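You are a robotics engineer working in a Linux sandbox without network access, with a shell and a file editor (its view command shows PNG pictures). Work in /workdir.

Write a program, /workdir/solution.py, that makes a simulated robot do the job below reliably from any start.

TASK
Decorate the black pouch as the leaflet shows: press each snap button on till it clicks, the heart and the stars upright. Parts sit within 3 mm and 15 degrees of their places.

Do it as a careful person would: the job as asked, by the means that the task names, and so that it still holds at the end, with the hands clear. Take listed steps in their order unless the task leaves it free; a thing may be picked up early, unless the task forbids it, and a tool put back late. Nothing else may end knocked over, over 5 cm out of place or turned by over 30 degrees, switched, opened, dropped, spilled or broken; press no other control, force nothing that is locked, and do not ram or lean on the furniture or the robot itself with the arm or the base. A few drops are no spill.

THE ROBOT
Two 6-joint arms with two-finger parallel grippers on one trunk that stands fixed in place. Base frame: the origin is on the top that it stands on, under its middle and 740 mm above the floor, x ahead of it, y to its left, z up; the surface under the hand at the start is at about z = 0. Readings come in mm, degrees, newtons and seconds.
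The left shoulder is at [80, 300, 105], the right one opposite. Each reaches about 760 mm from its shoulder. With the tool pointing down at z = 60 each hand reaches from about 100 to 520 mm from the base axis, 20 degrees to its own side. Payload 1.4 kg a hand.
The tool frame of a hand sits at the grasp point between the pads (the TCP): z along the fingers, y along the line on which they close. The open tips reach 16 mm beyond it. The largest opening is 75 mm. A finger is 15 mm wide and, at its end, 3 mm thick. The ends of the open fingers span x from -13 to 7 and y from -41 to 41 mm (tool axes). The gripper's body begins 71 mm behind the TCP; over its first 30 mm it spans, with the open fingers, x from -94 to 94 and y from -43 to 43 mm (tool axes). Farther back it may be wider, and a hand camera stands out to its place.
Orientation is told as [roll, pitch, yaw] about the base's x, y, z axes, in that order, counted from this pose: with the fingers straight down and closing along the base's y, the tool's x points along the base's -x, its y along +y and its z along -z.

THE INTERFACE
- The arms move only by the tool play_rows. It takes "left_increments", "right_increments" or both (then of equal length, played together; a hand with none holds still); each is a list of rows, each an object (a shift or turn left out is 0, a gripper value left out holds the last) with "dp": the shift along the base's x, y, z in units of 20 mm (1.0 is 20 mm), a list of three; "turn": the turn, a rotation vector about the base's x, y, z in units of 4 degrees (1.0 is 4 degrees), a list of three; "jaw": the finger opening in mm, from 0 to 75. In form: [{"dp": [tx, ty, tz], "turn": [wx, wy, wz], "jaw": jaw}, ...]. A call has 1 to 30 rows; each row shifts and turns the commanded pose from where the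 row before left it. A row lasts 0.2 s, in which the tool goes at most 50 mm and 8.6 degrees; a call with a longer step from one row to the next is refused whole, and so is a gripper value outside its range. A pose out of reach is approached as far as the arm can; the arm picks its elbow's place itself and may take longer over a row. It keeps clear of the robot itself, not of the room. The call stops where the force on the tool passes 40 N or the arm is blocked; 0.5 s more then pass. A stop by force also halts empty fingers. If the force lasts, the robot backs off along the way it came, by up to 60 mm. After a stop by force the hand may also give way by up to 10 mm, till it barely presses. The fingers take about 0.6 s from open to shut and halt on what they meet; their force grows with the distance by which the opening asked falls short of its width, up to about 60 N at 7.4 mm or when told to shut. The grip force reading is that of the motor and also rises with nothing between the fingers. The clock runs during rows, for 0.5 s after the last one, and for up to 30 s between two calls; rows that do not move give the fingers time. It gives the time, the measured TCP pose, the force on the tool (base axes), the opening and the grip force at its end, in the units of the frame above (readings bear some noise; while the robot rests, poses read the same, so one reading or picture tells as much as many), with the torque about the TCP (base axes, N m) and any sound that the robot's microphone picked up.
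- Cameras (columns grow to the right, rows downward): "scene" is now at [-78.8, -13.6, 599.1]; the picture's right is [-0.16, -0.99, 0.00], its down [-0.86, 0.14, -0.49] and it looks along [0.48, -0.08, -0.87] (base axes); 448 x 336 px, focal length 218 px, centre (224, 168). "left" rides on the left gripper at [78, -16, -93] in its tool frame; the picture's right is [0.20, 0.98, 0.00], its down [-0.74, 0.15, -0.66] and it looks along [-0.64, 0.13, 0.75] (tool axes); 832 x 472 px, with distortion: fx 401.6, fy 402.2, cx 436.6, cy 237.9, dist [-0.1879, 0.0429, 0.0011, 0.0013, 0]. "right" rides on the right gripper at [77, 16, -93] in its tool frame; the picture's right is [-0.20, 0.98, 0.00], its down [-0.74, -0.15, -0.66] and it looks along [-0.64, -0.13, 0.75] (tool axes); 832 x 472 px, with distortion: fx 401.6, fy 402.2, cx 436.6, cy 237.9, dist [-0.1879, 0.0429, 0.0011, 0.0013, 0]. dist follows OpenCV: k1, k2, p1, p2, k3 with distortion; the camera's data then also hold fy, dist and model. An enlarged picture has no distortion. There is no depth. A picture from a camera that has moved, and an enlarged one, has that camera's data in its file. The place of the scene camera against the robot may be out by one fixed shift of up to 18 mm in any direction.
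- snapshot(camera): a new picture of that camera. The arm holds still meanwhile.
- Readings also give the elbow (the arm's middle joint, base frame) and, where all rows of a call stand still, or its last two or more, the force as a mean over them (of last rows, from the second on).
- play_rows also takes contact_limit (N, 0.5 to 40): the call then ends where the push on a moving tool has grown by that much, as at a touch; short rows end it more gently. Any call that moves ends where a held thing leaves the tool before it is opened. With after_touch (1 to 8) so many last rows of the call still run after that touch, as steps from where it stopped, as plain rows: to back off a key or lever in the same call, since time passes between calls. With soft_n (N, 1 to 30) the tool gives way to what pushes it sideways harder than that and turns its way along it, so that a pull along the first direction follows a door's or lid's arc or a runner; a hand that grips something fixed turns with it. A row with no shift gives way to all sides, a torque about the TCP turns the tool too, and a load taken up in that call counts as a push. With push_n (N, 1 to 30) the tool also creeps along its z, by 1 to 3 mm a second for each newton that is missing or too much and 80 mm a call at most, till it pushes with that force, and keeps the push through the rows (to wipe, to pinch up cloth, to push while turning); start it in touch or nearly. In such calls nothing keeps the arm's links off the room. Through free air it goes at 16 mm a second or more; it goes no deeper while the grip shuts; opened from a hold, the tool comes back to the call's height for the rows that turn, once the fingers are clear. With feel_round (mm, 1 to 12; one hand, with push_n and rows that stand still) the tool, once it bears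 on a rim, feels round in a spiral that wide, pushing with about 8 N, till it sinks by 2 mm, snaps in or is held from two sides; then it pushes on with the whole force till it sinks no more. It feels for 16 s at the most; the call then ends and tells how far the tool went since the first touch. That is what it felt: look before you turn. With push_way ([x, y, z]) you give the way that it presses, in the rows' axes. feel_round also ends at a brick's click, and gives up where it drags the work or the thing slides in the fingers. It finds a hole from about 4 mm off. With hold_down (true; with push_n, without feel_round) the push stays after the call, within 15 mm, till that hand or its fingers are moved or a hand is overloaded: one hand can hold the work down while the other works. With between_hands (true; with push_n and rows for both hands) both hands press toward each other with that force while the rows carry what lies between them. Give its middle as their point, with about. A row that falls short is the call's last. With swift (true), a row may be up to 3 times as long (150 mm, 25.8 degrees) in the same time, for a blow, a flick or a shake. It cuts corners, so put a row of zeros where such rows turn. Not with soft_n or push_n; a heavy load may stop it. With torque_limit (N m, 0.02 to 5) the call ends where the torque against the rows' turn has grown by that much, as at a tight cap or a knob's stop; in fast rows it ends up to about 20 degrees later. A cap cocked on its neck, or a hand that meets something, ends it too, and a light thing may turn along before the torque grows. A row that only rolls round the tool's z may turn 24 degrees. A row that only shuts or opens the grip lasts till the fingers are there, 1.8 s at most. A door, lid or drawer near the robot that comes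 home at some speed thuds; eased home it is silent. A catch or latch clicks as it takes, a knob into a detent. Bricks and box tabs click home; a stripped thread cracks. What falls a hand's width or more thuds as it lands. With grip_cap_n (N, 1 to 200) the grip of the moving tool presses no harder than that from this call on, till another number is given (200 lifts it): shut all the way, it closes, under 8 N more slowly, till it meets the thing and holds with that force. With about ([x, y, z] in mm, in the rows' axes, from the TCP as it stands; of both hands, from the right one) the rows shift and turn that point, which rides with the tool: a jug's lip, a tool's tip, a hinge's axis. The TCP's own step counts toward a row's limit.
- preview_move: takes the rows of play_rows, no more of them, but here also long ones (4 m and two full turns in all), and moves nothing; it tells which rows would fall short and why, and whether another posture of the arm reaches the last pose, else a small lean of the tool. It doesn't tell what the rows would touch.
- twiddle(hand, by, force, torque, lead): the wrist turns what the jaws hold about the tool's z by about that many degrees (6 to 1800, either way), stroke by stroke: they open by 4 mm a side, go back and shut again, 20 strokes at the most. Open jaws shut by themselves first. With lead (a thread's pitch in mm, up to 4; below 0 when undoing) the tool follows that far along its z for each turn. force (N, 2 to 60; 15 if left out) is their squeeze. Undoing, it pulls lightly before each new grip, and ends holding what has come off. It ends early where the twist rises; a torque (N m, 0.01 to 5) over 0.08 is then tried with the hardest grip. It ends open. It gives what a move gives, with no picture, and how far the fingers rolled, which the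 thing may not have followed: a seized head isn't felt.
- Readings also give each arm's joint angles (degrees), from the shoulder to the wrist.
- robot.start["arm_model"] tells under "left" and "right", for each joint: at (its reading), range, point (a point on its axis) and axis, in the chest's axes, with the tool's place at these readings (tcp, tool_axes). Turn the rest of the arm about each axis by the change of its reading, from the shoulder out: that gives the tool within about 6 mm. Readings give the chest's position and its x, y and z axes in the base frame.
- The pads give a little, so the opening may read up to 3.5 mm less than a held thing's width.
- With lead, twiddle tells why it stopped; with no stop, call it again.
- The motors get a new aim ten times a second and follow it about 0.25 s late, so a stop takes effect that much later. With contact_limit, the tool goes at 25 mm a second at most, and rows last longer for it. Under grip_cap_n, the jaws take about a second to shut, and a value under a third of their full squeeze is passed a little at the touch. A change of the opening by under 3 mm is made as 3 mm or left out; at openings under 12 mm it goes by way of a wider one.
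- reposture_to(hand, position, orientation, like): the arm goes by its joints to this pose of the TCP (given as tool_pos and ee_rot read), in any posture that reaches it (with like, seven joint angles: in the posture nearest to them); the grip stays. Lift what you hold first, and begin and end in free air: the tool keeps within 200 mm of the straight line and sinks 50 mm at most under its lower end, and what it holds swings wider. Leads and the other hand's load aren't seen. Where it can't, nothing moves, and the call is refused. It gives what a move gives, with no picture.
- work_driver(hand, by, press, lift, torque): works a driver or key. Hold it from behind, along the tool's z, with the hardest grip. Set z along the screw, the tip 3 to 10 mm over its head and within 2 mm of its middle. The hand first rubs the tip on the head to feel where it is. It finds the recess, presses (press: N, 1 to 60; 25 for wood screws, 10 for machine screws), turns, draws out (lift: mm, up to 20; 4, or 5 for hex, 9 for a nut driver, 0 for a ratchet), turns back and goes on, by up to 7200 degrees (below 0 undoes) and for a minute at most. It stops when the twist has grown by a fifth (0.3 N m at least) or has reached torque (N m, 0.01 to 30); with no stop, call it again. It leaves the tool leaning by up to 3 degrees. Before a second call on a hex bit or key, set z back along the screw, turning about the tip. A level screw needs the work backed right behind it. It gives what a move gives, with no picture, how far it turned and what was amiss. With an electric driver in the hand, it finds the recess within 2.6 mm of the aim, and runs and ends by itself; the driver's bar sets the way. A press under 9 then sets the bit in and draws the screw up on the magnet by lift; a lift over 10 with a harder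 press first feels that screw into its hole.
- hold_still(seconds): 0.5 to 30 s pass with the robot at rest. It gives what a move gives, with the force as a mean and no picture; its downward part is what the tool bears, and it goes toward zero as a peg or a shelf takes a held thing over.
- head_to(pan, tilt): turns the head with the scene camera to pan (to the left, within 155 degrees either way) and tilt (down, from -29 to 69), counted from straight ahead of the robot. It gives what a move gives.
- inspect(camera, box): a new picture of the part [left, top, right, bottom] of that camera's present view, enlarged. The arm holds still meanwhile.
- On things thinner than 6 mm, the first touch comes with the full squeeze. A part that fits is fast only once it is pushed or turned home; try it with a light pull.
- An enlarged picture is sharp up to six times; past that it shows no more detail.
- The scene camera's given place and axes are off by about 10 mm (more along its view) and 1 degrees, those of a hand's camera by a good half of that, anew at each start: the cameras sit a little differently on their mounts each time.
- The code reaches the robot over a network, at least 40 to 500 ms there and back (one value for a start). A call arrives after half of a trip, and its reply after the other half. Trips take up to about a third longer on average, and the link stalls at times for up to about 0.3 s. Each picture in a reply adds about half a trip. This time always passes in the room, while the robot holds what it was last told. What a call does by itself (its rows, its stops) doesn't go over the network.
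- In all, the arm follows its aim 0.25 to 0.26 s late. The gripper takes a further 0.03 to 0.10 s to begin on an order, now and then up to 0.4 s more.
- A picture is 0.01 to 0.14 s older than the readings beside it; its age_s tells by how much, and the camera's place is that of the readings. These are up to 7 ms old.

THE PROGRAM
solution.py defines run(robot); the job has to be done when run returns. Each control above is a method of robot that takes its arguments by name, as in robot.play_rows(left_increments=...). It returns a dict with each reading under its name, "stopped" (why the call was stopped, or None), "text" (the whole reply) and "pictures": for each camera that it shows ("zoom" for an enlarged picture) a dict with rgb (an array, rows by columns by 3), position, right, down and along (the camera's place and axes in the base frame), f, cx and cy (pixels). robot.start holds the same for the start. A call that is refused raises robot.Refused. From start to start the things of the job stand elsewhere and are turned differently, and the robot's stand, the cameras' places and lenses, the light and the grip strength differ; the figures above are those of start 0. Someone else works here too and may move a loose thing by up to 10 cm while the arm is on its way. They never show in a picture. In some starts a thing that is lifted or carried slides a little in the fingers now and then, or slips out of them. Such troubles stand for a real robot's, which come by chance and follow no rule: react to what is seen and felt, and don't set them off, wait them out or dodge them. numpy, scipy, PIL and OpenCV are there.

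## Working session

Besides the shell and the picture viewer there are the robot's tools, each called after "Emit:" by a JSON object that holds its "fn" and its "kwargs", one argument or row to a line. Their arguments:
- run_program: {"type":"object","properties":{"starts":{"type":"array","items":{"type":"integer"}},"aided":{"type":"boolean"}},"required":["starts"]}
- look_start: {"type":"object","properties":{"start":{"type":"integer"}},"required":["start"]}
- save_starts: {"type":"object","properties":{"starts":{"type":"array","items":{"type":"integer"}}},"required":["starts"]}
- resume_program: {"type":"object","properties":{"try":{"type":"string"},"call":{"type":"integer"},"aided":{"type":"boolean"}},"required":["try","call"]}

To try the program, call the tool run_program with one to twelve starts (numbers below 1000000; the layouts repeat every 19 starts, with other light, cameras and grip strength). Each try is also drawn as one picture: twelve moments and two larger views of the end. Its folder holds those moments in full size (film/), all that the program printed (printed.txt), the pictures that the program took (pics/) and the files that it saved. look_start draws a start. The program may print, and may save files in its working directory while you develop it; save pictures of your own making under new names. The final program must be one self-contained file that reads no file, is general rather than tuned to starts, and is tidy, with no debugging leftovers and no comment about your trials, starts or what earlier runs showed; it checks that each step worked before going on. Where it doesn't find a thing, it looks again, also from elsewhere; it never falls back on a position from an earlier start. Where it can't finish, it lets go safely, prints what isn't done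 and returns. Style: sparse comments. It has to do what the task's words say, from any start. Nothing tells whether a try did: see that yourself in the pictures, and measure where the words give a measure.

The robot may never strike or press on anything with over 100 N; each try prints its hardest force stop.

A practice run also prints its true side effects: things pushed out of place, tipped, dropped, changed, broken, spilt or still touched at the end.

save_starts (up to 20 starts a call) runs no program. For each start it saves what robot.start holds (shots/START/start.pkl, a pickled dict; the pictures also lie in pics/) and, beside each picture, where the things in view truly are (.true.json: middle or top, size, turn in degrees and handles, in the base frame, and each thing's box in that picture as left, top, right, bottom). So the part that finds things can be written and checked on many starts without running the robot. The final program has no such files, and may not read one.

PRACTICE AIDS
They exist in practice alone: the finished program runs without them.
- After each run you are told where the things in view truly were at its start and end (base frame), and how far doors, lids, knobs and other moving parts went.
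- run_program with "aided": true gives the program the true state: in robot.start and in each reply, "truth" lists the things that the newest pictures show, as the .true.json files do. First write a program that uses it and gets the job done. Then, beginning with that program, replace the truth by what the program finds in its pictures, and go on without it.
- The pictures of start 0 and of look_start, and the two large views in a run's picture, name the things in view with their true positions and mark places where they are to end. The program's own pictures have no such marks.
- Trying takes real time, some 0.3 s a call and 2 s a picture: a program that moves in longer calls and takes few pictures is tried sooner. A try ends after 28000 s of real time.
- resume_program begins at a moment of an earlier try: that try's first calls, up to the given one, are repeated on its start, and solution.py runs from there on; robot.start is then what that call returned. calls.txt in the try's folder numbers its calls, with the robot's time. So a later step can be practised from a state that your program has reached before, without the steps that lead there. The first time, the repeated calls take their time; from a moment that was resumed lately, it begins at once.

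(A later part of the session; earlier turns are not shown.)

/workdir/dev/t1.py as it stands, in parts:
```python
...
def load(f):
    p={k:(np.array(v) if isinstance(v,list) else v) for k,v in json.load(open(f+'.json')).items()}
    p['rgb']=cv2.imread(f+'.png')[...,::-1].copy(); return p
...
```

```bash
cd /workdir; mkdir -p src
cat > src/a_geom.py <<'E'
"""Press the ten snap buttons on to the pouch, in the leaflet's order."""
import cv2
import numpy as np
from scipy import ndimage
from scipy.optimize import least_squares
from scipy.spatial.transform import Rotation

UP = np.array([0.0, 0.0, 1.0])
SIDE = {"left": 1, "right": -1}


# ---------------------------------------------------------------- poses (4 x 4, mm and degrees)

def frame(rot=None, pos=(0, 0, 0)):
    pose = np.eye(4)
    if rot is not None:
        pose[:3, :3] = rot
    pose[:3, 3] = pos
    return pose


def turn(vector):
    return Rotation.from_rotvec(np.asarray(vector, float), degrees=True).as_matrix()


def turn_of(rot):
    return Rotation.from_matrix(rot[:3, :3]).as_rotvec(degrees=True)


def rx(a):
    c, s = np.cos(np.radians(a)), np.sin(np.radians(a))
    return np.array([[1, 0, 0], [0, c, -s], [0, s, c]])


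def ry(a):
    c, s = np.cos(np.radians(a)), np.sin(np.radians(a))
    return np.array([[c, 0, s], [0, 1, 0], [-s, 0, c]])


def rz(a):
    c, s = np.cos(np.radians(a)), np.sin(np.radians(a))
    return np.array([[c, -s, 0], [s, c, 0], [0, 0, 1]])


def inv(pose):
    return frame(pose[:3, :3].T, -pose[:3, :3].T @ pose[:3, 3])


def apply(pose, points):
    return np.asarray(points, float) @ pose[:3, :3].T + pose[:3, 3]


def nudge(x):
    return frame(turn(x[3:6]), x[:3])


def twist(pose):
    return np.r_[pose[:3, 3], turn_of(pose)]


def shifted(pose, by):
    return frame(pose[:3, :3], pose[:3, 3] + by)


def wrap(a, period=360.0):
    return (a + period / 2) % period - period / 2


def heading(v):
    return np.degrees(np.arctan2(v[1], v[0]))


def norm(v):
    return np.linalg.norm(v, axis=-1)


def unit(v):
    return v / np.maximum(norm(v), 1e-9)[..., None]


def angle(a, b):
    return np.degrees(np.arccos(np.clip(unit(a) @ unit(b), -1, 1)))


def align(a, b):
    """The shortest turn that takes direction a to b."""
    return turn(unit(np.cross(a, b)) * angle(a, b))


def circle(n):
    a = np.arange(n) * 2 * np.pi / n
    return np.c_[np.cos(a), np.sin(a), np.zeros(n)]


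# ---------------------------------------------------------------- arm kinematics

DOWN = np.diag([-1.0, 1.0, -1.0])
UPPER, FORE, BEND, WRIST = 264.0, 252.3, 13.77, 74.0
TCP = np.array([44.0, 0.0, 166.3])


def foot(hand):
    return np.array([60.0, 300.0 * SIDE[hand], 0.0])


def links(hand, q):
    """Shoulder, elbow, wrist, hand root and tool pose; q is azimuth, three pitches, sway and roll."""
    plane = rz(q[0])
    shoulder = foot(hand) + plane @ [20.0, 0, 105.0]
    elbow = shoulder + UPPER * plane @ ry(q[1])[:, 2]
    wrist = elbow + FORE * plane @ ry(q[1] + q[2] - BEND)[:, 2]
    root = wrist + WRIST * plane @ ry(q[1] + q[2] + q[3])[:, 2]
    rot = plane @ ry(q[1] + q[2] + q[3] - 180) @ rx(q[4]) @ rz(q[5]) @ DOWN
    return shoulder, elbow, wrist, root, frame(rot, root + rot @ TCP)


def tool_at(hand, q):
    return links(hand, q)[4]


def joints_for(hand, pose):
    """Joint angles for a tool pose, or None beyond the arm's length."""
    root = pose[:3, 3] - pose[:3, :3] @ TCP - foot(hand)
    azimuth = heading(root)
    m = rz(-azimuth) @ pose[:3, :3] @ DOWN
    pitch = np.degrees(np.arctan2(m[0, 2], m[2, 2]))
    sway = np.degrees(np.arcsin(np.clip(-m[1, 2], -1, 1)))
    roll = np.degrees(np.arctan2(m[1, 0], m[1, 1]))
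    out, _, high = rz(-azimuth) @ root + WRIST * ry(pitch)[:, 2] - [20.0, 0, 105.0]
    span = np.hypot(out, high)
    if not 60 < span < UPPER + FORE - 2:
        return None
    inner = np.degrees(np.arccos((UPPER ** 2 + span ** 2 - FORE ** 2) / (2 * UPPER * span)))
    fold = np.degrees(np.arccos((span ** 2 - UPPER ** 2 - FORE ** 2) / (2 * UPPER * FORE)))
    shoulder, elbow = np.degrees(np.arctan2(out, high)) - inner, fold + BEND
    return np.array([azimuth, shoulder, elbow, pitch + 180 - shoulder - elbow, sway, roll])


# ---------------------------------------------------------------- pictures

class View:
    """A picture; pose is the camera's, as read."""

    def __init__(self, pic):
        self.rgb = np.asarray(pic["rgb"], np.float32)
        self.grey = self.rgb.mean(2)
        axes = np.c_[pic["right"], pic["down"], pic["along"]]
        self.pose = frame(Rotation.from_matrix(axes).as_matrix(), pic["position"])
        self.f = np.array([pic["f"], pic.get("fy", pic["f"])], float)
        self.centre = np.array([pic["cx"], pic["cy"]], float) - 0.5
        self.dist = np.asarray(pic.get("dist", np.zeros(5)), float)
        self.size = np.array(self.grey.shape[::-1])

    def bend(self, x, y):
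        k1, k2, p1, p2, k3 = self.dist
        r2 = x * x + y * y
        gain = 1 + r2 * (k1 + r2 * (k2 + r2 * k3))
        return np.stack([x * gain + 2 * p1 * x * y + p2 * (r2 + 2 * x * x),
                         y * gain + 2 * p2 * x * y + p1 * (r2 + 2 * y * y)], -1)

    def project(self, points):
        """Pixels of points given in the camera's frame."""
        depth = np.maximum(points[..., 2], 1.0)
        return self.bend(points[..., 0] / depth, points[..., 1] / depth) * self.f + self.centre

    def rays(self, pixels):
        goal = (np.asarray(pixels, float) - self.centre) / self.f
        xy = goal.copy()
        for _ in range(25 if self.dist.any() else 0):
            xy += goal - self.bend(xy[..., 0], xy[..., 1])
        return np.concatenate([xy, np.ones_like(xy[..., :1])], -1)

    def shows(self, pixels, margin=2):
        return ((pixels >= margin) & (pixels <= self.size - 1 - margin)).all(-1)

    def sample(self, image, pixels):
        at = np.clip(pixels, -9, 9999).astype(np.float32)
        return cv2.remap(image, at[..., 0], at[..., 1], cv2.INTER_LINEAR, borderMode=cv2.BORDER_REPLICATE)


def on_plane(camera, rays, height):
    """Where rays of a camera meet the plane z = height of the frame that its pose is given in."""
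    way = rays @ camera[:3, :3].T
    return camera[:3, 3] + way * ((height - camera[2, 3]) / np.minimum(way[..., 2:], -1e-6))


def grid(middle, half, step, height):
    x = np.arange(-half[0], half[0] + step / 2, step) + middle[0]
    y = np.arange(-half[1], half[1] + step / 2, step) + middle[1]
    xx, yy = np.meshgrid(x, y)
    return np.dstack([xx, yy, np.full_like(xx, height)])


def peaks(profiles):
    """Place (in samples, between them too) and height of each row's maximum."""
    rows = np.arange(len(profiles))
    best = profiles.argmax(1)
    at = np.clip(best, 1, profiles.shape[1] - 2)
    a, b, c = (profiles[rows, at + k] for k in (-1, 0, 1))
    place = at + np.clip(0.5 * (a - c) / np.minimum(a - 2 * b + c, -1e-6), -1, 1)
    return place, np.where(best == at, b, 0)

E
cat > src/b_pouch.py <<'E'

# ---------------------------------------------------------------- the pouch (x right, y up as on the leaflet, z from the table)

RIM, RIM_Z, SOCKET_TOP = 8.9, 13.7, 14.0
SEAM_X, SEAM_Y, SEAM_Z = 99.0, -59.0, 11.0
POUCH_HALF = np.array([105.0, 65.0])


def on_arc(degrees):
    return rz(degrees)[:2, 1] * 78.0 + [0, -30.0]


STEPS = [("heart", (0, 7.0)), ("star", (-28.0, -30.0)), ("star", (28.0, -30.0)),
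         ("red", on_arc(75)), ("orange", on_arc(50)), ("yellow", on_arc(25)), ("green", on_arc(0)),
         ("teal", on_arc(-25)), ("blue", on_arc(-50)), ("purple", on_arc(-75))]
SOCKETS = np.array([[*place, SOCKET_TOP] for _, place in STEPS])


def seam_points():
    ys = np.arange(SEAM_Y + 4, 56, 1.5)
    xs = np.arange(-SEAM_X + 4, SEAM_X - 3, 1.5)
    points = [(s * SEAM_X, y, SEAM_Z) for s in (-1, 1) for y in ys] + [(x, SEAM_Y, SEAM_Z) for x in xs]
    normals = [(s, 0, 0) for s in (-1, 1) for _ in ys] + [(0, -1, 0)] * len(xs)
    return np.array(points), np.array(normals, float)


SEAM, SEAM_OUT = seam_points()


def ring_map(view, camera, points, step):
    """How much each point of a level grid looks like the middle of a socket."""
    pixels = view.project(apply(inv(camera), points))
    level = np.log(view.sample(view.grey, pixels) + 8)
    level = cv2.GaussianBlur(level, (0, 0), 0.6 / step)
    gy, gx = np.gradient(level, step)
    gain = view.shows(pixels) / (np.hypot(gx, gy) + 0.08)
    offsets = grid((0, 0), (16, 16), step, 0)
    r = norm(offsets)
    band = np.exp(-0.5 * ((r - RIM) / 1.0) ** 2)
    kernel = (-unit(offsets) * (band / band.sum())[..., None]).astype(np.float32)
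    round_edge = sum(cv2.filter2D((g * gain).astype(np.float32), -1, kernel[..., k]) for k, g in enumerate((gx, gy)))
    return round_edge


def match_pattern(spots, weights, slack):
    """Best fits of the sockets' pattern to spots: (score, turn and scale, shift), as complex numbers."""
    z = spots[:, 0] + 1j * spots[:, 1]
    w = SOCKETS[:, 0] + 1j * SOCKETS[:, 1]
    i, j = np.triu_indices(len(z), 1)
    a, b = np.nonzero(~np.eye(len(w), dtype=bool))
    scale = (z[i] - z[j])[:, None] / (w[a] - w[b])
    pair, model = np.nonzero(np.abs(np.abs(scale) - 1) < slack)
    scale = scale[pair, model]
    shift = z[i[pair]] - scale * w[a[model]]
    miss = np.abs((scale[:, None] * w + shift[:, None])[..., None] - z)
    score = (weights * np.exp(-0.5 * (miss / 2.5) ** 2)).max(2).sum(1)
    fits = []
    for k in np.argsort(-score):
        if all(abs(shift[k] - s) > 8 or abs(scale[k] - c) > 0.15 for _, c, s in fits):
            fits.append((score[k], scale[k], shift[k]))
            if len(fits) == 4:
                break
    return fits


def pouch_marks(view, camera, bare, reach):
    """Rim and seam points seen near where a camera (posed in the pouch's frame) expects them."""
    ring = circle(32)
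    rims = (SOCKETS[bare, None] + ring * RIM + [0, 0, RIM_Z - SOCKET_TOP]).reshape(-1, 3)
    points = np.r_[rims, SEAM]
    normals = np.r_[np.tile(ring, (len(bare), 1)), SEAM_OUT]
    owner = np.r_[np.repeat(bare, len(ring)), np.full(len(SEAM), -1)].astype(int)
    step = 0.2
    across = np.arange(-reach - 1, reach + 1.01, step)
    pixels = view.project(apply(inv(camera), points[:, None] + across[:, None] * normals[:, None]))
    inside = view.shows(pixels).all(1)
    grey = ndimage.gaussian_filter1d(view.sample(view.grey, pixels), 1.0, axis=1)
    floor = grey[:, -5:].mean(1, keepdims=True) + 10
    rim = (grey[:, 3:-7] - grey[:, 7:-3]) / floor
    seam = (grey[:, 5:-5] - np.maximum(grey[:, :-10], grey[:, 10:])) / floor
    place, height = peaks(np.where(owner[:, None] < 0, seam, rim))
    seen = inside & (height > np.where(owner < 0, 0.35, 0.2))
    found = points + (across[5] + place * step)[:, None] * normals
    return points[seen], normals[seen], apply(inv(camera), found[seen]), owner[seen], owner[inside]


def fit_pouch(view, camera, bare, reaches=(3.0, 2.0, 1.2, 1.0), trust=(6.0, 2.0)):
    """Refine a camera's pose in the pouch's frame. Gives the pose and the share of each rim that fits."""
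    start = camera
    spread = np.repeat(trust, 3)
    pivot = frame(None, (0, 0, 150.0))
    for reach in reaches:
        points, normals, rays, owner, expected = pouch_marks(view, camera, bare, reach)
        if len(points) < 25:
            return start, np.zeros(len(SOCKETS)), 0.0
        weight = np.where(owner < 0, 0.7, 1.0) / (0.2 * reach)

        def moved(x):
            return start @ pivot @ nudge(x) @ inv(pivot)

        def misses(x):
            return ((on_plane(moved(x), rays, points[:, 2:]) - points) * normals).sum(1)

        x = twist(inv(pivot) @ inv(start) @ camera @ pivot)
        for _ in range(5):
            miss = misses(x)
            slope = np.array([(misses(x + d * 1e-3) - miss) / 1e-3 for d in np.eye(6)]).T
            w = weight / np.sqrt(1 + (miss * weight / 1.5) ** 2) / 2
            x -= np.linalg.lstsq(np.r_[slope * w[:, None], np.diag(1 / spread)], np.r_[miss * w, x / spread], rcond=None)[0]
        camera = moved(x)
    good = owner[np.abs(misses(x)) < 0.45]
    rims = np.bincount(good[good >= 0], minlength=len(SOCKETS)) / 32
    return camera, rims, (good < 0).sum() / 40


def search_pouch(view, camera, middle, half, bare, slack=0.12):
    """Look for the pouch in a part of the table. Gives fits as (quality, camera in the pouch's frame, rims)."""
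    points = grid(middle, half, 1.0, SOCKET_TOP)
    rings = ring_map(view, camera, points, 1.0)
    top = (rings == ndimage.maximum_filter(rings, 15)) & (rings > 0.12)
    order = np.argsort(-rings[top])[:26]
    spots, weights = points[top][order], rings[top][order]
    fits = []
    if len(spots) < 2:
        return fits
    for _, scale, shift in match_pattern(spots, weights, slack):
        pouch = frame(rz(np.degrees(np.angle(scale))), (shift.real, shift.imag, 0))
        guess = inv(pouch) @ camera
        guess[:3, 3] = (guess[:3, 3] - UP * SOCKET_TOP) / abs(scale) + UP * SOCKET_TOP
        pose, rims, seam = fit_pouch(view, guess, bare, (4.0, 4.0, 3.0, 2.0, 1.2, 1.0), (15.0, 3.0))
        fits.append((np.maximum(rims - 0.25, 0).sum() + seam, pose, rims))
    return sorted(fits, key=lambda fit: -fit[0])

E
cat > dev/t2.py <<'E'
import pickle,glob,sys,time
for f in sorted(glob.glob('src/[ab]_*.py')): exec(open(f).read())
np.set_printoptions(precision=2, suppress=True, linewidth=200)
def read_q(r,h):
    a=r[h+'_joint angles']; s=SIDE[h]
    return np.array([-s*a[0],a[1],a[3],a[4],s*(a[5]-90),s*a[6]])
def read_pose(r,h): return frame(Rotation.from_euler('xyz',r[h+'_ee_rot'],degrees=True).as_matrix()@DOWN,r[h+'_tool_pos'])
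if __name__=='__main__':
  out=[]
  for run in sys.argv[1:]:
    L=pickle.load(open(run+'/log.pkl','rb'))
    for t,r in L:
        if 'time' in r: last=r
        if t!='view': continue
        h=list(r['pictures'])[0]; v=View(r['pictures'][h])
        tp=[t for t in r['truth'] if t['name']=='leather pouch'][0]
        P=frame(rz(tp['yaw']),[*tp['centre'][:2],0])
        t0=time.time()
        fits=search_pouch(v,v.pose,P[:2,3],(150,150),np.arange(10))
        q,cam,rims=fits[0]
        T=read_pose(last,h); X=inv(T)@v.pose
        Tt=P@cam@inv(X)
        print(h[0],'q',np.round([f[0] for f in fits[:2]],1),'n',(rims>.4).sum(),'fk',np.abs(twist(inv(T)@tool_at(h,read_q(last,h)))).max().round(1),'ik',np.abs(joints_for(h,T)-read_q(last,h)).max().round(1),'dp',Tt[:3,3]-T[:3,3],'dr',turn_of(Tt@inv(T)),'dq',joints_for(h,Tt)-joints_for(h,T),round(time.time()-t0,1))
        out.append(dict(run=run,h=h,T=T,X=X,cam=cam,P=P,rims=rims,pic=r['pictures'][h],q=read_q(last,h)))
  pickle.dump(out,open('dev/views.pkl','wb'))
E
python3 dev/t2.py runs/008_start5 runs/008_start10
```

```text
r q [4.4 3.2] n 6 fk 0.6 ik 0.1 dp [  0.51  10.01 -10.8 ] dr [ 2.79 -1.35  0.09] dq [ 0.49 -2.2   5.83 -6.59  0.92 -0.44] 0.2
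r q [4.9 3.7] n 8 fk 0.2 ik 0.1 dp [ -1.5   12.93 -11.44] dr [ 0.47 -2.12 -0.49] dq [ 1.78  0.34  1.77 -3.94 -1.19 -2.25] 0.2
r q [4.  3.3] n 7 fk 0.3 ik 0.1 dp [  6.3    9.8  -10.01] dr [ 0.66 -3.31 -0.34] dq [ 1.26 -0.27  2.36 -5.19 -1.33 -1.57] 0.1
r q [6.1 3.9] n 10 fk 0.2 ik 0.1 dp [  3.88  11.28 -10.5 ] dr [ 1.62 -2.07 -0.35] dq [ 0.87  0.04  2.03 -4.7  -0.18 -1.22] 0.2
r q [3.7 3.2] n 7 fk 0.5 ik 0.1 dp [ -3.15   9.77 -11.73] dr [ 0.7  -1.53 -0.59] dq [ 1.44  0.29  2.1  -3.85 -0.85 -2.02] 0.2
r q [3.3 2.4] n 7 fk 0.6 ik 0.1 dp [ -3.39   6.36 -10.95] dr [ 0.71 -1.59 -0.38] dq [ 1.42 -0.06  2.68 -4.1  -0.95 -1.79] 0.2
r q [4.4 3.3] n 10 fk 0.4 ik 0.1 dp [ -1.48  12.45 -11.03] dr [ 0.63 -1.9  -0.53] dq [ 1.72  0.6   1.37 -3.71 -1.   -2.23] 0.2
r q [5.  3.5] n 9 fk 0.4 ik 0.1 dp [ -0.49  11.63 -10.98] dr [ 0.54 -1.94 -0.73] dq [ 1.52  0.64  1.28 -3.62 -1.1  -2.23] 0.2
r q [5.1 4. ] n 7 fk 0.5 ik 0.1 dp [  4.49  11.2  -10.07] dr [ 1.55 -2.81 -0.02] dq [ 1.07 -0.3   2.45 -5.32 -0.49 -1.08] 0.2
r q [3.8 2.4] n 7 fk 0.4 ik 0.1 dp [ -3.51   7.62 -11.08] dr [ 0.73 -1.68 -0.49] dq [ 1.5   0.16  2.34 -4.06 -0.98 -1.98] 0.1
r q [4.2 3.8] n 7 fk 0.4 ik 0.1 dp [ -0.87  14.1  -10.83] dr [ 0.28 -1.53 -0.57] dq [ 1.72  1.06  0.59 -2.91 -0.95 -2.27] 0.1
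r q [4.8 3.9] n 8 fk 0.2 ik 0.1 dp [  0.17  10.77 -11.29] dr [ 1.53 -1.56 -0.29] dq [ 0.99 -0.14  2.48 -4.53 -0.07 -1.28] 0.2
l q [4.1 3. ] n 9 fk 0.2 ik 0.1 dp [ 3.29 -4.69  0.6 ] dr [ 1.55 -2.26 -0.94] dq [-1.2   1.57 -2.92  0.96  2.72  0.22] 0.2
l q [4.2 2.7] n 8 fk 0.3 ik 0.0 dp [ 3.25 -4.47  0.64] dr [ 1.43 -1.79 -1.17] dq [-1.1   1.18 -2.11  0.73  2.29 -0.06] 0.1
l q [4.5 1.9] n 7 fk 0.4 ik 0.1 dp [ 2.89 -0.98  2.1 ] dr [ 0.89 -2.38 -0.9 ] dq [-0.81 -0.18  0.17 -0.58  2.48 -0.08] 0.1
l q [4.3 3.1] n 9 fk 0.4 ik 0.1 dp [ 1.66 -4.12  0.44] dr [ 0.74 -2.54 -1.17] dq [-1.23 -0.1   0.18 -1.07  2.46  0.02] 0.1
l q [4.5 3.3] n 7 fk 0.3 ik 0.0 dp [ 4.51 -5.26  2.07] dr [ 2.19 -1.52 -1.11] dq [-1.33  2.   -3.84  2.06  2.66  0.24] 0.1
l q [2.5 0.8] n 3 fk 0.6 ik 0.2 dp [ 8.03 -6.37 -2.11] dr [5.53 0.55 0.28] dq [-1.75  6.38 -9.87  7.23  4.11  2.18] 0.1
l q [3.7 2.7] n 8 fk 0.4 ik 0.1 dp [ 4.28 -3.21  0.46] dr [ 1.35 -1.88 -0.91] dq [-0.84  1.03 -1.87  0.55  2.3  -0.07] 0.1
l q [4.4 2.2] n 8 fk 0.2 ik 0.1 dp [ 2.73 -3.95  1.22] dr [ 1.48 -2.2  -1.14] dq [-1.24  0.52 -1.2   0.11  2.59  0.09] 0.1
l q [4.8 2.6] n 9 fk 0.5 ik 0.1 dp [ 3.25 -1.18  2.13] dr [ 1.22 -2.19 -0.9 ] dq [-0.79  0.26 -0.58  0.06  2.49 -0.09] 0.1
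l q [3.1 2.2] n 4 fk 0.2 ik 0.1 dp [ 4.74 -4.55  1.72] dr [ 2.53 -0.93 -0.88] dq [-1.24  2.26 -4.18  2.65  2.59  0.4 ] 0.1
l q [4.4 2.8] n 9 fk 0.2 ik 0.1 dp [ 4.05 -4.13  0.38] dr [ 1.23 -2.3  -0.92] dq [-1.04  0.84 -1.6   0.03  2.51  0.09] 0.2
l q [4.9 3.2] n 9 fk 0.3 ik 0.0 dp [ 2.46 -5.2   0.24] dr [ 1.26 -2.43 -1.16] dq [-1.31  0.61 -1.23 -0.19  2.62  0.12] 0.2
r q [4.5 2.2] n 6 fk 0.2 ik 0.1 dp [-7.03 -5.95  0.16] dr [-1.48 -2.79  2.77] dq [ 1.41 -4.61  7.59 -4.1  -2.94  1.41] 0.2
r q [2.7 2.6] n 4 fk 0.3 ik 0.1 dp [-3.56 -9.86  1.08] dr [2.18 0.14 3.72] dq [-1.11 -3.45  5.07 -2.73  1.85  4.82] 0.1
r q [3.4 2.8] n 4 fk 0.5 ik 0.1 dp [-7.38 -0.81  1.25] dr [-0.04 -2.21  4.15] dq [ 1.07 -2.81  3.44 -2.6  -1.05  3.09] 0.1
r q [4.4 3. ] n 8 fk 0.1 ik 0.1 dp [-5.64 -4.79  0.99] dr [-0.69 -0.85  3.36] dq [ 0.63 -1.74  2.26 -0.84 -1.02  2.74] 0.1
r q [4.9 3.3] n 8 fk 0.6 ik 0.1 dp [-1.9  -9.06  1.54] dr [-1.24 -2.01  3.21] dq [ 0.58 -2.75  4.08 -1.82 -2.33  2.62] 0.1
r q [5.5 2.8] n 7 fk 0.3 ik 0.1 dp [ 1.32 -7.7   2.91] dr [-0.71 -2.58  2.98] dq [ 0.28 -2.67  3.31 -1.82 -2.42  2.7 ] 0.1
r q [6.3 3.8] n 10 fk 0.3 ik 0.1 dp [-5.29 -7.05  0.98] dr [-0.89 -1.41  3.65] dq [ 0.77 -2.5   3.51 -1.55 -1.57  2.89] 0.1
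r q [6.  3.4] n 10 fk 0.4 ik 0.1 dp [-4.61 -7.72  0.85] dr [-0.92 -1.41  3.46] dq [ 0.61 -2.49  3.57 -1.61 -1.58  2.87] 0.1
r q [4.2 2.7] n 6 fk 0.5 ik 0.1 dp [-7.44 -2.3   1.31] dr [-0.4  -1.86  3.93] dq [ 1.07 -2.65  3.44 -2.2  -1.28  2.87] 0.1
r q [5.1 2.9] n 7 fk 0.2 ik 0.1 dp [ 0.57 -9.46  2.82] dr [-0.76 -2.29  3.02] dq [ 0.15 -2.83  3.62 -1.82 -2.19  2.87] 0.1
r q [2.7 2.6] n 4 fk 0.2 ik 0.0 dp [ -2.39 -11.95   0.89] dr [3.2  0.39 4.18] dq [-1.81 -4.13  6.05 -3.4   2.9   5.93] 0.1
r q [4.5 2.4] n 7 fk 0.3 ik 0.0 dp [-5.31 -7.99  1.54] dr [-1.37 -2.24  2.99] dq [ 0.89 -3.33  4.86 -2.43 -2.45  2.14] 0.1
l q [5.9 3.4] n 9 fk 0.2 ik 0.1 dp [-8.76 16.95 -5.6 ] dr [4.64 2.73 1.05] dq [0.34 0.78 0.61 3.74 1.67 0.64] 0.1
l q [4.6 2. ] n 6 fk 0.3 ik 0.1 dp [-10.4  16.5  -1.5] dr [4.56 3.4  0.6 ] dq [ 0.37  1.27 -0.45  4.75  1.18  0.31] 0.1
l q [2.5 0.8] n 0 fk 0.2 ik 0.0 dp [  5.51  35.38 -12.92] dr [-1.09  0.27  2.74] dq [ 4.62 -4.85  9.9  -5.68 -0.91 -1.88] 0.1
l q [4.4 2.6] n 5 fk 0.3 ik 0.1 dp [-0.73 25.15 -1.61] dr [5.14 2.81 0.52] dq [ 1.73  1.4  -0.68  4.91  1.57 -1.13] 0.1
l q [4.  2.4] n 6 fk 0.6 ik 0.1 dp [-14.06   4.37  -3.67] dr [3.52 3.36 0.52] dq [-0.94  1.55 -0.87  4.1   0.9   1.5 ] 0.1
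l q [0.7 0.1] n 1 fk 0.3 ik 0.1 dp [-34.83 -65.76   4.53] dr [  9.01   4.02 -73.03] dq [-17.56  21.47 -36.42  20.35   7.61 -55.27] 0.1
l q [4.6 1.6] n 7 fk 0.3 ik 0.0 dp [-8.84 18.26 -2.34] dr [4.39 3.08 0.97] dq [0.67 0.97 0.06 4.21 1.19 0.35] 0.1
l q [3.  2.9] n 5 fk 0.4 ik 0.1 dp [-46.91  19.3   -2.19] dr [ 3.34  4.4  25.41] dq [ 1.22 -7.17 13.28 -0.85 -1.24 24.15] 0.1
l q [1.  0.7] n 4 fk 0.3 ik 0.1 dp [-22.22  28.24 -18.32] dr [-1.45  0.83 25.26] dq [ 3.2  -5.5  12.6  -8.07 -1.68 22.05] 0.1
l q [0.7 0.6] n 2 fk 0.2 ik 0.1 dp [-109.23 -107.7    -3.65] dr [ 2.29 -2.59 48.87] dq [-23.98  -8.78  13.51  -3.27   2.77  72.91] 0.1
l q [5.1 2.7] n 8 fk 0.4 ik 0.1 dp [-8.85 17.25 -1.83] dr [4.47 3.41 0.71] dq [ 0.6   1.33 -0.65  4.81  1.16  0.16] 0.1
l q [5.  3.3] n 10 fk 0.1 ik 0.0 dp [-10.59  16.25  -2.89] dr [4.13 3.21 0.65] dq [0.38 0.8  0.36 3.95 1.05 0.31] 0.1
```

```bash
cd /workdir; cat > dev/t3.py <<'E'
exec(open('dev/t2.py').read().split("if __name__")[0])
V=[v for v in pickle.load(open('dev/views.pkl','rb')) if (v['rims']>.4).sum()>=7]
for it in range(3):
    D=[]
    for v in V:
        w=View(v['pic'])
        D.append(pouch_marks(w,v['cam'],np.arange(10),[3,2,1.2][it]))
    n=len(V)
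    def res(x):
        g=x[6*n:]; out=[]
        S=g[:20].reshape(10,2)
        for k,(v,(pts,nrm,rays,own,_)) in enumerate(zip(V,D)):
            c=v['cam']@nudge(x[6*k:6*k+6])
            z=pts[:,2:]+np.where(own<0,g[23],0)[:,None]
            m=((on_plane(c,rays,z)-pts)*nrm).sum(1)
            m-=np.where(own<0,np.where(nrm[:,1]<0,g[22],g[21]),g[20]+(S[own]*nrm[:,:2]).sum(1))
            out.append(m)
        out.append(S[3:].ravel()*3)
        return np.concatenate(out)
    s=least_squares(res,np.zeros(6*n+24),loss='cauchy',f_scale=[.6,.3,.2][it],max_nfev=15)
    g=s.x[6*n:]
    for k,v in enumerate(V): v['cam']=v['cam']@nudge(s.x[6*k:6*k+6])
    SOCKETS[:,:2]+=g[:20].reshape(10,2); RIM+=g[20]; SEAM_X+=g[21]; SEAM_Y-=g[22]; SEAM_Z+=g[23]; SEAM,SEAM_OUT=seam_points()
    print(SOCKETS[:,:2].ravel(),RIM,SEAM_X,SEAM_Y,SEAM_Z,np.median(np.abs(s.fun)))
ims=[]
for v in (V[1],V[-8]):
    w=View(v['pic']); im=cv2.resize(v['pic']['rgb'][...,::-1],None,fx=2,fy=2,interpolation=cv2.INTER_CUBIC)
    pts,nrm,rays,own,_=pouch_marks(w,v['cam'],np.arange(10),1.0)
    for p in w.project(rays): cv2.circle(im,tuple(np.round(p*2+.5).astype(int)),1,(0,0,255),-1)
    ims.append(im[:600,200:1500])
cv2.imwrite('pics/a.png',np.vstack(ims))
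E
time python3 dev/t3.py
```

```text
[ -0.05   7.8  -26.28 -26.96  26.25 -26.94 -70.75  -8.01 -56.06  20.05 -30.93  39.39  -0.07  46.3   30.8   39.47  55.9   20.19  70.61  -7.96] 8.4980221858378 91.77828908319076 -53.77674850893582 10.899341611515805 0.14165087068544036
[ 0.02 21.4   2.78 25.07 -2.75 25.08  7.44 23.07  5.91 20.1   3.27 18.06  0.01 17.35 -3.24 18.08 -5.89 20.11 -7.43 23.07] -0.8907940741487952 -9.711402099163834 27.91243278880551 14.05445820936687 0.05293753528464151
[ 0.02 21.4   2.78 25.07 -2.75 25.08  7.44 23.07  5.91 20.1   3.27 18.06  0.01 17.35 -3.24 18.08 -5.89 20.11 -7.43 23.07] -0.8907940741487952 -9.711402099163834 27.91243278880551 14.05445820936687 0.0
real	0m15.274s
user	0m21.928s
sys	0m0.260s
```

View /workdir/pics/a.png

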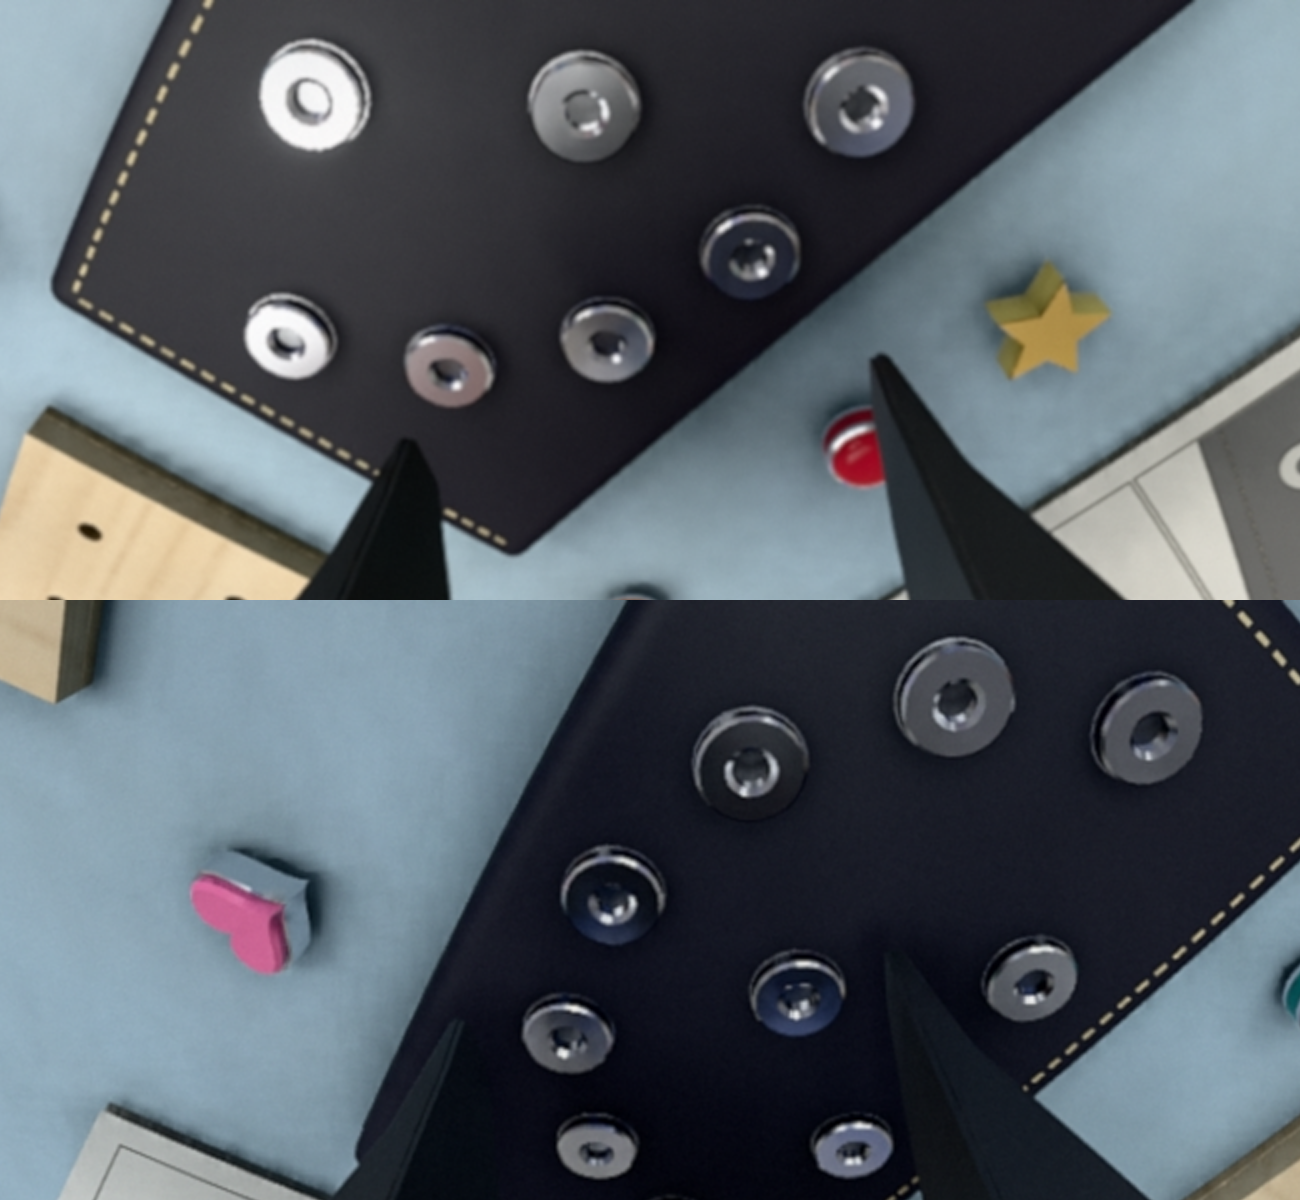

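```bash
cd /workdir; sed -i 's/out.append(S\[3:\].ravel()\*3)/pass/; s/S=g\[:20\].reshape(10,2)/S=g[:20].reshape(10,2)*FREE/; s/SOCKETS\[:,:2\]+=g\[:20\].reshape(10,2)/SOCKETS[:,:2]+=g[:20].reshape(10,2)*FREE/' dev/t3.py; sed -i '2i FREE=np.ones((10,2)); FREE[[3,9]]=0' dev/t3.py; time python3 dev/t3.py
```

```text
[ -0.01   7.01 -27.96 -30.01  28.02 -30.   -75.34  -9.81 -59.69  20.07 -32.91  40.65  -0.03  48.    32.86  40.72  59.61  20.19  75.34  -9.81] 9.05253729027175 97.7422476472834 -58.57465628865655 10.77494661486975 0.1500412793615602
[ -0.05   7.02 -28.01 -30.05  27.98 -30.05 -75.34  -9.81 -59.75  20.12 -32.97  40.73  -0.07  48.09  32.86  40.79  59.61  20.22  75.34  -9.81] 9.056978370190416 97.93385953484542 -58.57680321557234 10.47678860166587 0.13946901848231857
[ -0.08   7.03 -28.03 -30.07  27.98 -30.09 -75.34  -9.81 -59.78  20.14 -33.    40.76  -0.08  48.12  32.85  40.81  59.63  20.24  75.34  -9.81] 9.056956880698134 98.03743397462026 -58.684670233762446 10.363205176714892 0.1319277582625103
real	0m15.609s
user	0m21.840s
sys	0m0.388s
```

```bash
cd /workdir; sed -i 's/^RIM, RIM_Z, SOCKET_TOP = .*/RIM, RIM_Z, SOCKET_TOP = 9.05, 13.7, 14.0/; s/^SEAM_X, SEAM_Y, SEAM_Z = .*/SEAM_X, SEAM_Y, SEAM_Z = 98.1, -58.7, 10.3/' src/b_pouch.py; python3 dev/t2.py runs/008_start5 runs/008_start10 | cut -c1-24 | paste - - - - ; cat > dev/t4.py <<'E'
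exec(open('dev/t2.py').read().split("if __name__")[0])
A=pickle.load(open('dev/views.pkl','rb'))
def grav(h,q):
    sh,el,wr,root,T=links(h,q); out=rz(q[0])[:,0]
    com=apply(T,[-35,0,-110])
    return np.array([(com-sh)@out*1.2+(wr-sh)@out*.8+(el-sh)@out*1.2,(com-el)@out*1.2+(wr-el)@out*.8,(com-wr)@out])/500
for run in sorted({v['run'] for v in A}):
  for h in SIDE:
    V=[v for v in A if v['run']==run and v['h']==h and (v['rims']>.4).sum()>=5 and abs(turn_of(v['P']@v['cam']@inv(v['T']@v['X']))[2])<8]
    for mode in (0,1):
      def res(x,show=False):
        o=[]
        for v in V:
            q=v['q']; dq=x[:6].copy()
            if mode: dq[1:4]+=x[12:15]*grav(h,q)
            T=tool_at(h,q+dq)@inv(tool_at(h,q))@v['T']
            Tm=v['P']@v['cam']@inv(v['X']@nudge(x[6:12]))
            o.append(np.r_[Tm[:3,3]-T[:3,3],turn_of(Tm@inv(T))])
        if show: return np.array(o)
        return np.r_[(np.array(o)/[.5,.5,.5,.2,.2,.2]).ravel(),x/([2]*6+[4]*3+[.7]*3+[1]*3)]
      s=least_squares(res,np.zeros(15),loss='soft_l1')
      print(run,h,len(V),'dq',s.x[:6],'D',s.x[6:12],'g',s.x[12:],'rms',res(s.x,1).std(0))
    print(res(s.x,1).T.round(1))
E
python3 dev/t4.py
```

```text
r q [5.1 3.5] n 6 fk 0.6	r q [6.3 4.2] n 8 fk 0.2	r q [4.9 3.4] n 7 fk 0.3	r q [9.1 4.4] n 10 fk 0.
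r q [5.2 3.4] n 7 fk 0.5	r q [4.5 2.8] n 7 fk 0.6	r q [7.2 3.8] n 10 fk 0.	r q [7.4 3.9] n 10 fk 0.
r q [6.9 4.3] n 8 fk 0.5	r q [4.4 3.1] n 8 fk 0.4	r q [6.2 4.2] n 8 fk 0.4	r q [7.1 4.2] n 8 fk 0.2
l q [5.8 3.2] n 9 fk 0.2	l q [5.9 2.8] n 8 fk 0.3	l q [4.7 1.8] n 8 fk 0.4	l q [5.3 3.5] n 9 fk 0.4
l q [5.7 3.4] n 7 fk 0.3	l q [2.1 1.1] n 3 fk 0.6	l q [5.9 2.9] n 8 fk 0.4	l q [5.3 2.4] n 8 fk 0.2
l q [6.2 2.9] n 10 fk 0.	l q [3.2 2.3] n 5 fk 0.2	l q [6.2 3. ] n 9 fk 0.2	l q [6.5 3.8] n 8 fk 0.3
r q [5.3 2.3] n 6 fk 0.2	r q [3.7 2.6] n 5 fk 0.3	r q [4.  2.7] n 5 fk 0.5	r q [5.7 3.1] n 8 fk 0.1
r q [7.7 3.4] n 10 fk 0.	r q [7.8 3. ] n 9 fk 0.3	r q [7.8 3.7] n 10 fk 0.	r q [7.6 3.6] n 10 fk 0.
r q [4.9 2.6] n 7 fk 0.5	r q [7.6 3. ] n 9 fk 0.2	r q [3.6 2.6] n 5 fk 0.2	r q [5.7 2.6] n 7 fk 0.3
l q [5.8 3.1] n 9 fk 0.2	l q [6.3 2.7] n 7 fk 0.3	l q [1.8 0.9] n 3 fk 0.2	l q [6.8 2.7] n 8 fk 0.3
l q [4.9 2.4] n 7 fk 0.6	l q [0.7 0.3] n 1 fk 0.3	l q [5.8 2.8] n 8 fk 0.3	l q [5.2 5. ] n 8 fk 0.4
l q [0.8 0.8] n 3 fk 0.3	l q [0.7 0.5] n 2 fk 0.2	l q [6.3 2.2] n 9 fk 0.4	l q [6.  3.4] n 10 fk 0.
runs/008_start10 left 8 dq [ 1.27  4.61 -1.79  1.67  0.61 -0.77] D [ -0.13   1.09 -23.52   0.88   0.13   0.25] g [0. 0. 0.] rms [1.   1.08 0.81 0.07 0.11 0.17]
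runs/008_start10 left 8 dq [ 1.25  7.16 -1.86  1.82  0.65 -0.77] D [  0.05   0.89 -24.18   0.78   0.08   0.18] g [-1.11 -0.21 -0.1 ] rms [1.01 1.05 0.46 0.06 0.09 0.17]
[[ 1.9 -0.4 -0.2 -1.3  1.6  0.1  0.4 -0.2]
 [ 0.3 -0.4  0.3 -0.7  1.2 -1.8  1.2 -1.4]
 [-0.5 -0.3 -0.6 -0.2  0.4  0.5  0.1  0.8]
 [-0.   0.1 -0.  -0.   0.1 -0.  -0.   0.1]
 [ 0.  -0.   0.1 -0.  -0.  -0.2  0.1  0.1]
 [ 0.1 -0.  -0.1 -0.4  0.2  0.   0.2 -0.1]]
runs/008_start10 right 12 dq [-0.07 -1.73  1.57 -0.77 -0.66  3.13] D [ 1.49 -5.64 -1.8   0.22 -0.3  -0.78] g [0. 0. 0.] rms [0.65 0.67 1.   0.46 0.66 0.15]
runs/008_start10 right 12 dq [-0.07 -2.64  1.53 -0.7  -0.66  3.14] D [ 1.52 -5.93 -1.4   0.21 -0.3  -0.76] g [ 0.48  0.   -0.08] rms [0.64 0.66 0.83 0.47 0.65 0.15]
[[-0.4  0.2  0.7  0.7 -0.6 -0.4 -1.  -0.3 -0.2  0.1  1.4  0. ]
 [ 0.2 -1.2  0.5 -0.5  0.   0.7  0.5 -0.2  0.2  0.2 -1.3 -1. ]
 [-1.3  1.   1.3  0.2 -1.3 -0.2 -0.  -0.2  0.4 -0.3  1.2 -0.4]
 [-0.   0.9 -0.   0.  -0.2 -0.1 -0.  -0.1  0.  -0.1  1.4  0. ]
 [-0.   1.5  0.2 -0.2 -0.1 -0.1 -0.2 -0.2 -0.  -0.1  1.8 -0.2]
 [-0.2 -0.1  0.2 -0.1 -0.1 -0.1  0.2 -0.   0.3 -0.1  0.2 -0. ]]
runs/008_start5 left 11 dq [-0.62  0.71 -0.22 -1.21  2.32 -0.29] D [-2.89  2.26 -4.16 -0.02 -0.13  0.14] g [0. 0. 0.] rms [0.74 0.56 0.55 0.07 0.21 0.18]
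runs/008_start5 left 11 dq [-0.62  1.26 -0.11 -1.23  2.3  -0.3 ] D [-2.91  2.27 -4.2  -0.01 -0.11  0.16] g [-0.28 -0.1   0.04] rms [0.73 0.55 0.49 0.07 0.23 0.19]
[[ 0.5  0.3 -0.2 -0.7 -0.4  1.5 -0.1  0.8 -0.8  1.2 -0.4]
 [ 0.3 -0.5  0.4 -0.8 -0.5  0.9 -0.4  0.5 -0.1  0.4 -0.8]
 [-0.2 -0.1 -0.9 -0.   0.9 -0.1  0.4 -0.5  0.7 -0.1  0.2]
 [ 0.2  0.  -0.1 -0.   0.1  0.   0.   0.1 -0.1 -0.1  0.1]
 [ 0.   0.2  0.  -0.2 -0.1  0.1  0.   0.1 -0.7  0.  -0.2]
 [ 0.1 -0.1  0.3 -0.  -0.2  0.1 -0.1  0.3 -0.4  0.1 -0. ]]
runs/008_start5 right 12 dq [ 1.31 -0.73  1.09 -2.61 -1.53 -1.68] D [ 2.76 -6.54  7.93  0.02  0.48  0.44] g [0. 0. 0.] rms [0.54 0.59 0.82 0.1  0.1  0.12]
runs/008_start5 right 12 dq [ 1.31 -0.88  1.04 -2.59 -1.54 -1.68] D [ 2.76 -6.59  7.99  0.02  0.49  0.45] g [ 0.08  0.04 -0.03] rms [0.53 0.59 0.8  0.1  0.1  0.12]
[[ 0.3 -0.9 -0.1  0.8  0.1 -0.1 -0.6  0.5  0.  -0.1 -1.1  0.3]
 [-0.8  0.5  0.2 -0.4 -0.4  0.3  0.7 -0.4  0.   0.   1.  -1.1]
 [-0.7 -0.2  1.9  0.5 -0.9 -0.7  0.2  0.1  1.2 -0.5  0.1 -0. ]
 [ 0.2 -0.   0.2 -0.  -0.1  0.  -0.1 -0.   0.1 -0.2 -0.1 -0. ]
 [-0.  -0.1 -0.1 -0.  -0.1  0.3  0.   0.  -0.1  0.  -0.1 -0.2]
 [-0.   0.1  0.1 -0.2 -0.1 -0.   0.1 -0.   0.1 -0.2  0.2 -0.1]]
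```

```bash
cd /workdir
python3 - <<'E'
exec(open('dev/t2.py').read().split("if __name__")[0])
L=pickle.load(open('runs/007_start5/log.pkl','rb'))
ims=[]
for t,r in L:
    if 'time' in r: last=r
    if t in('f0_0','f90_0','f90_20'):
        v=View(r['pictures']['zoom']); T=read_pose(last,'right')
        a,z=np.meshgrid(np.arange(-35,25,.1),np.arange(-30,40,.1))
        P=np.dstack([a,0*a,z]) if t=='f0_0' else np.dstack([0*a,a+5,z])
        im=v.sample(v.rgb,v.project(apply(inv(v.pose)@T,P)))
        im=(255*(im/255)**.5).astype(np.uint8)[...,::-1].copy()
        im[::50]=(0,0,255); im[:,::50]=(0,0,255)
        ims.append(im)
cv2.imwrite('pics/a.png',np.hstack(ims))
E
```

```text
(no output)
```

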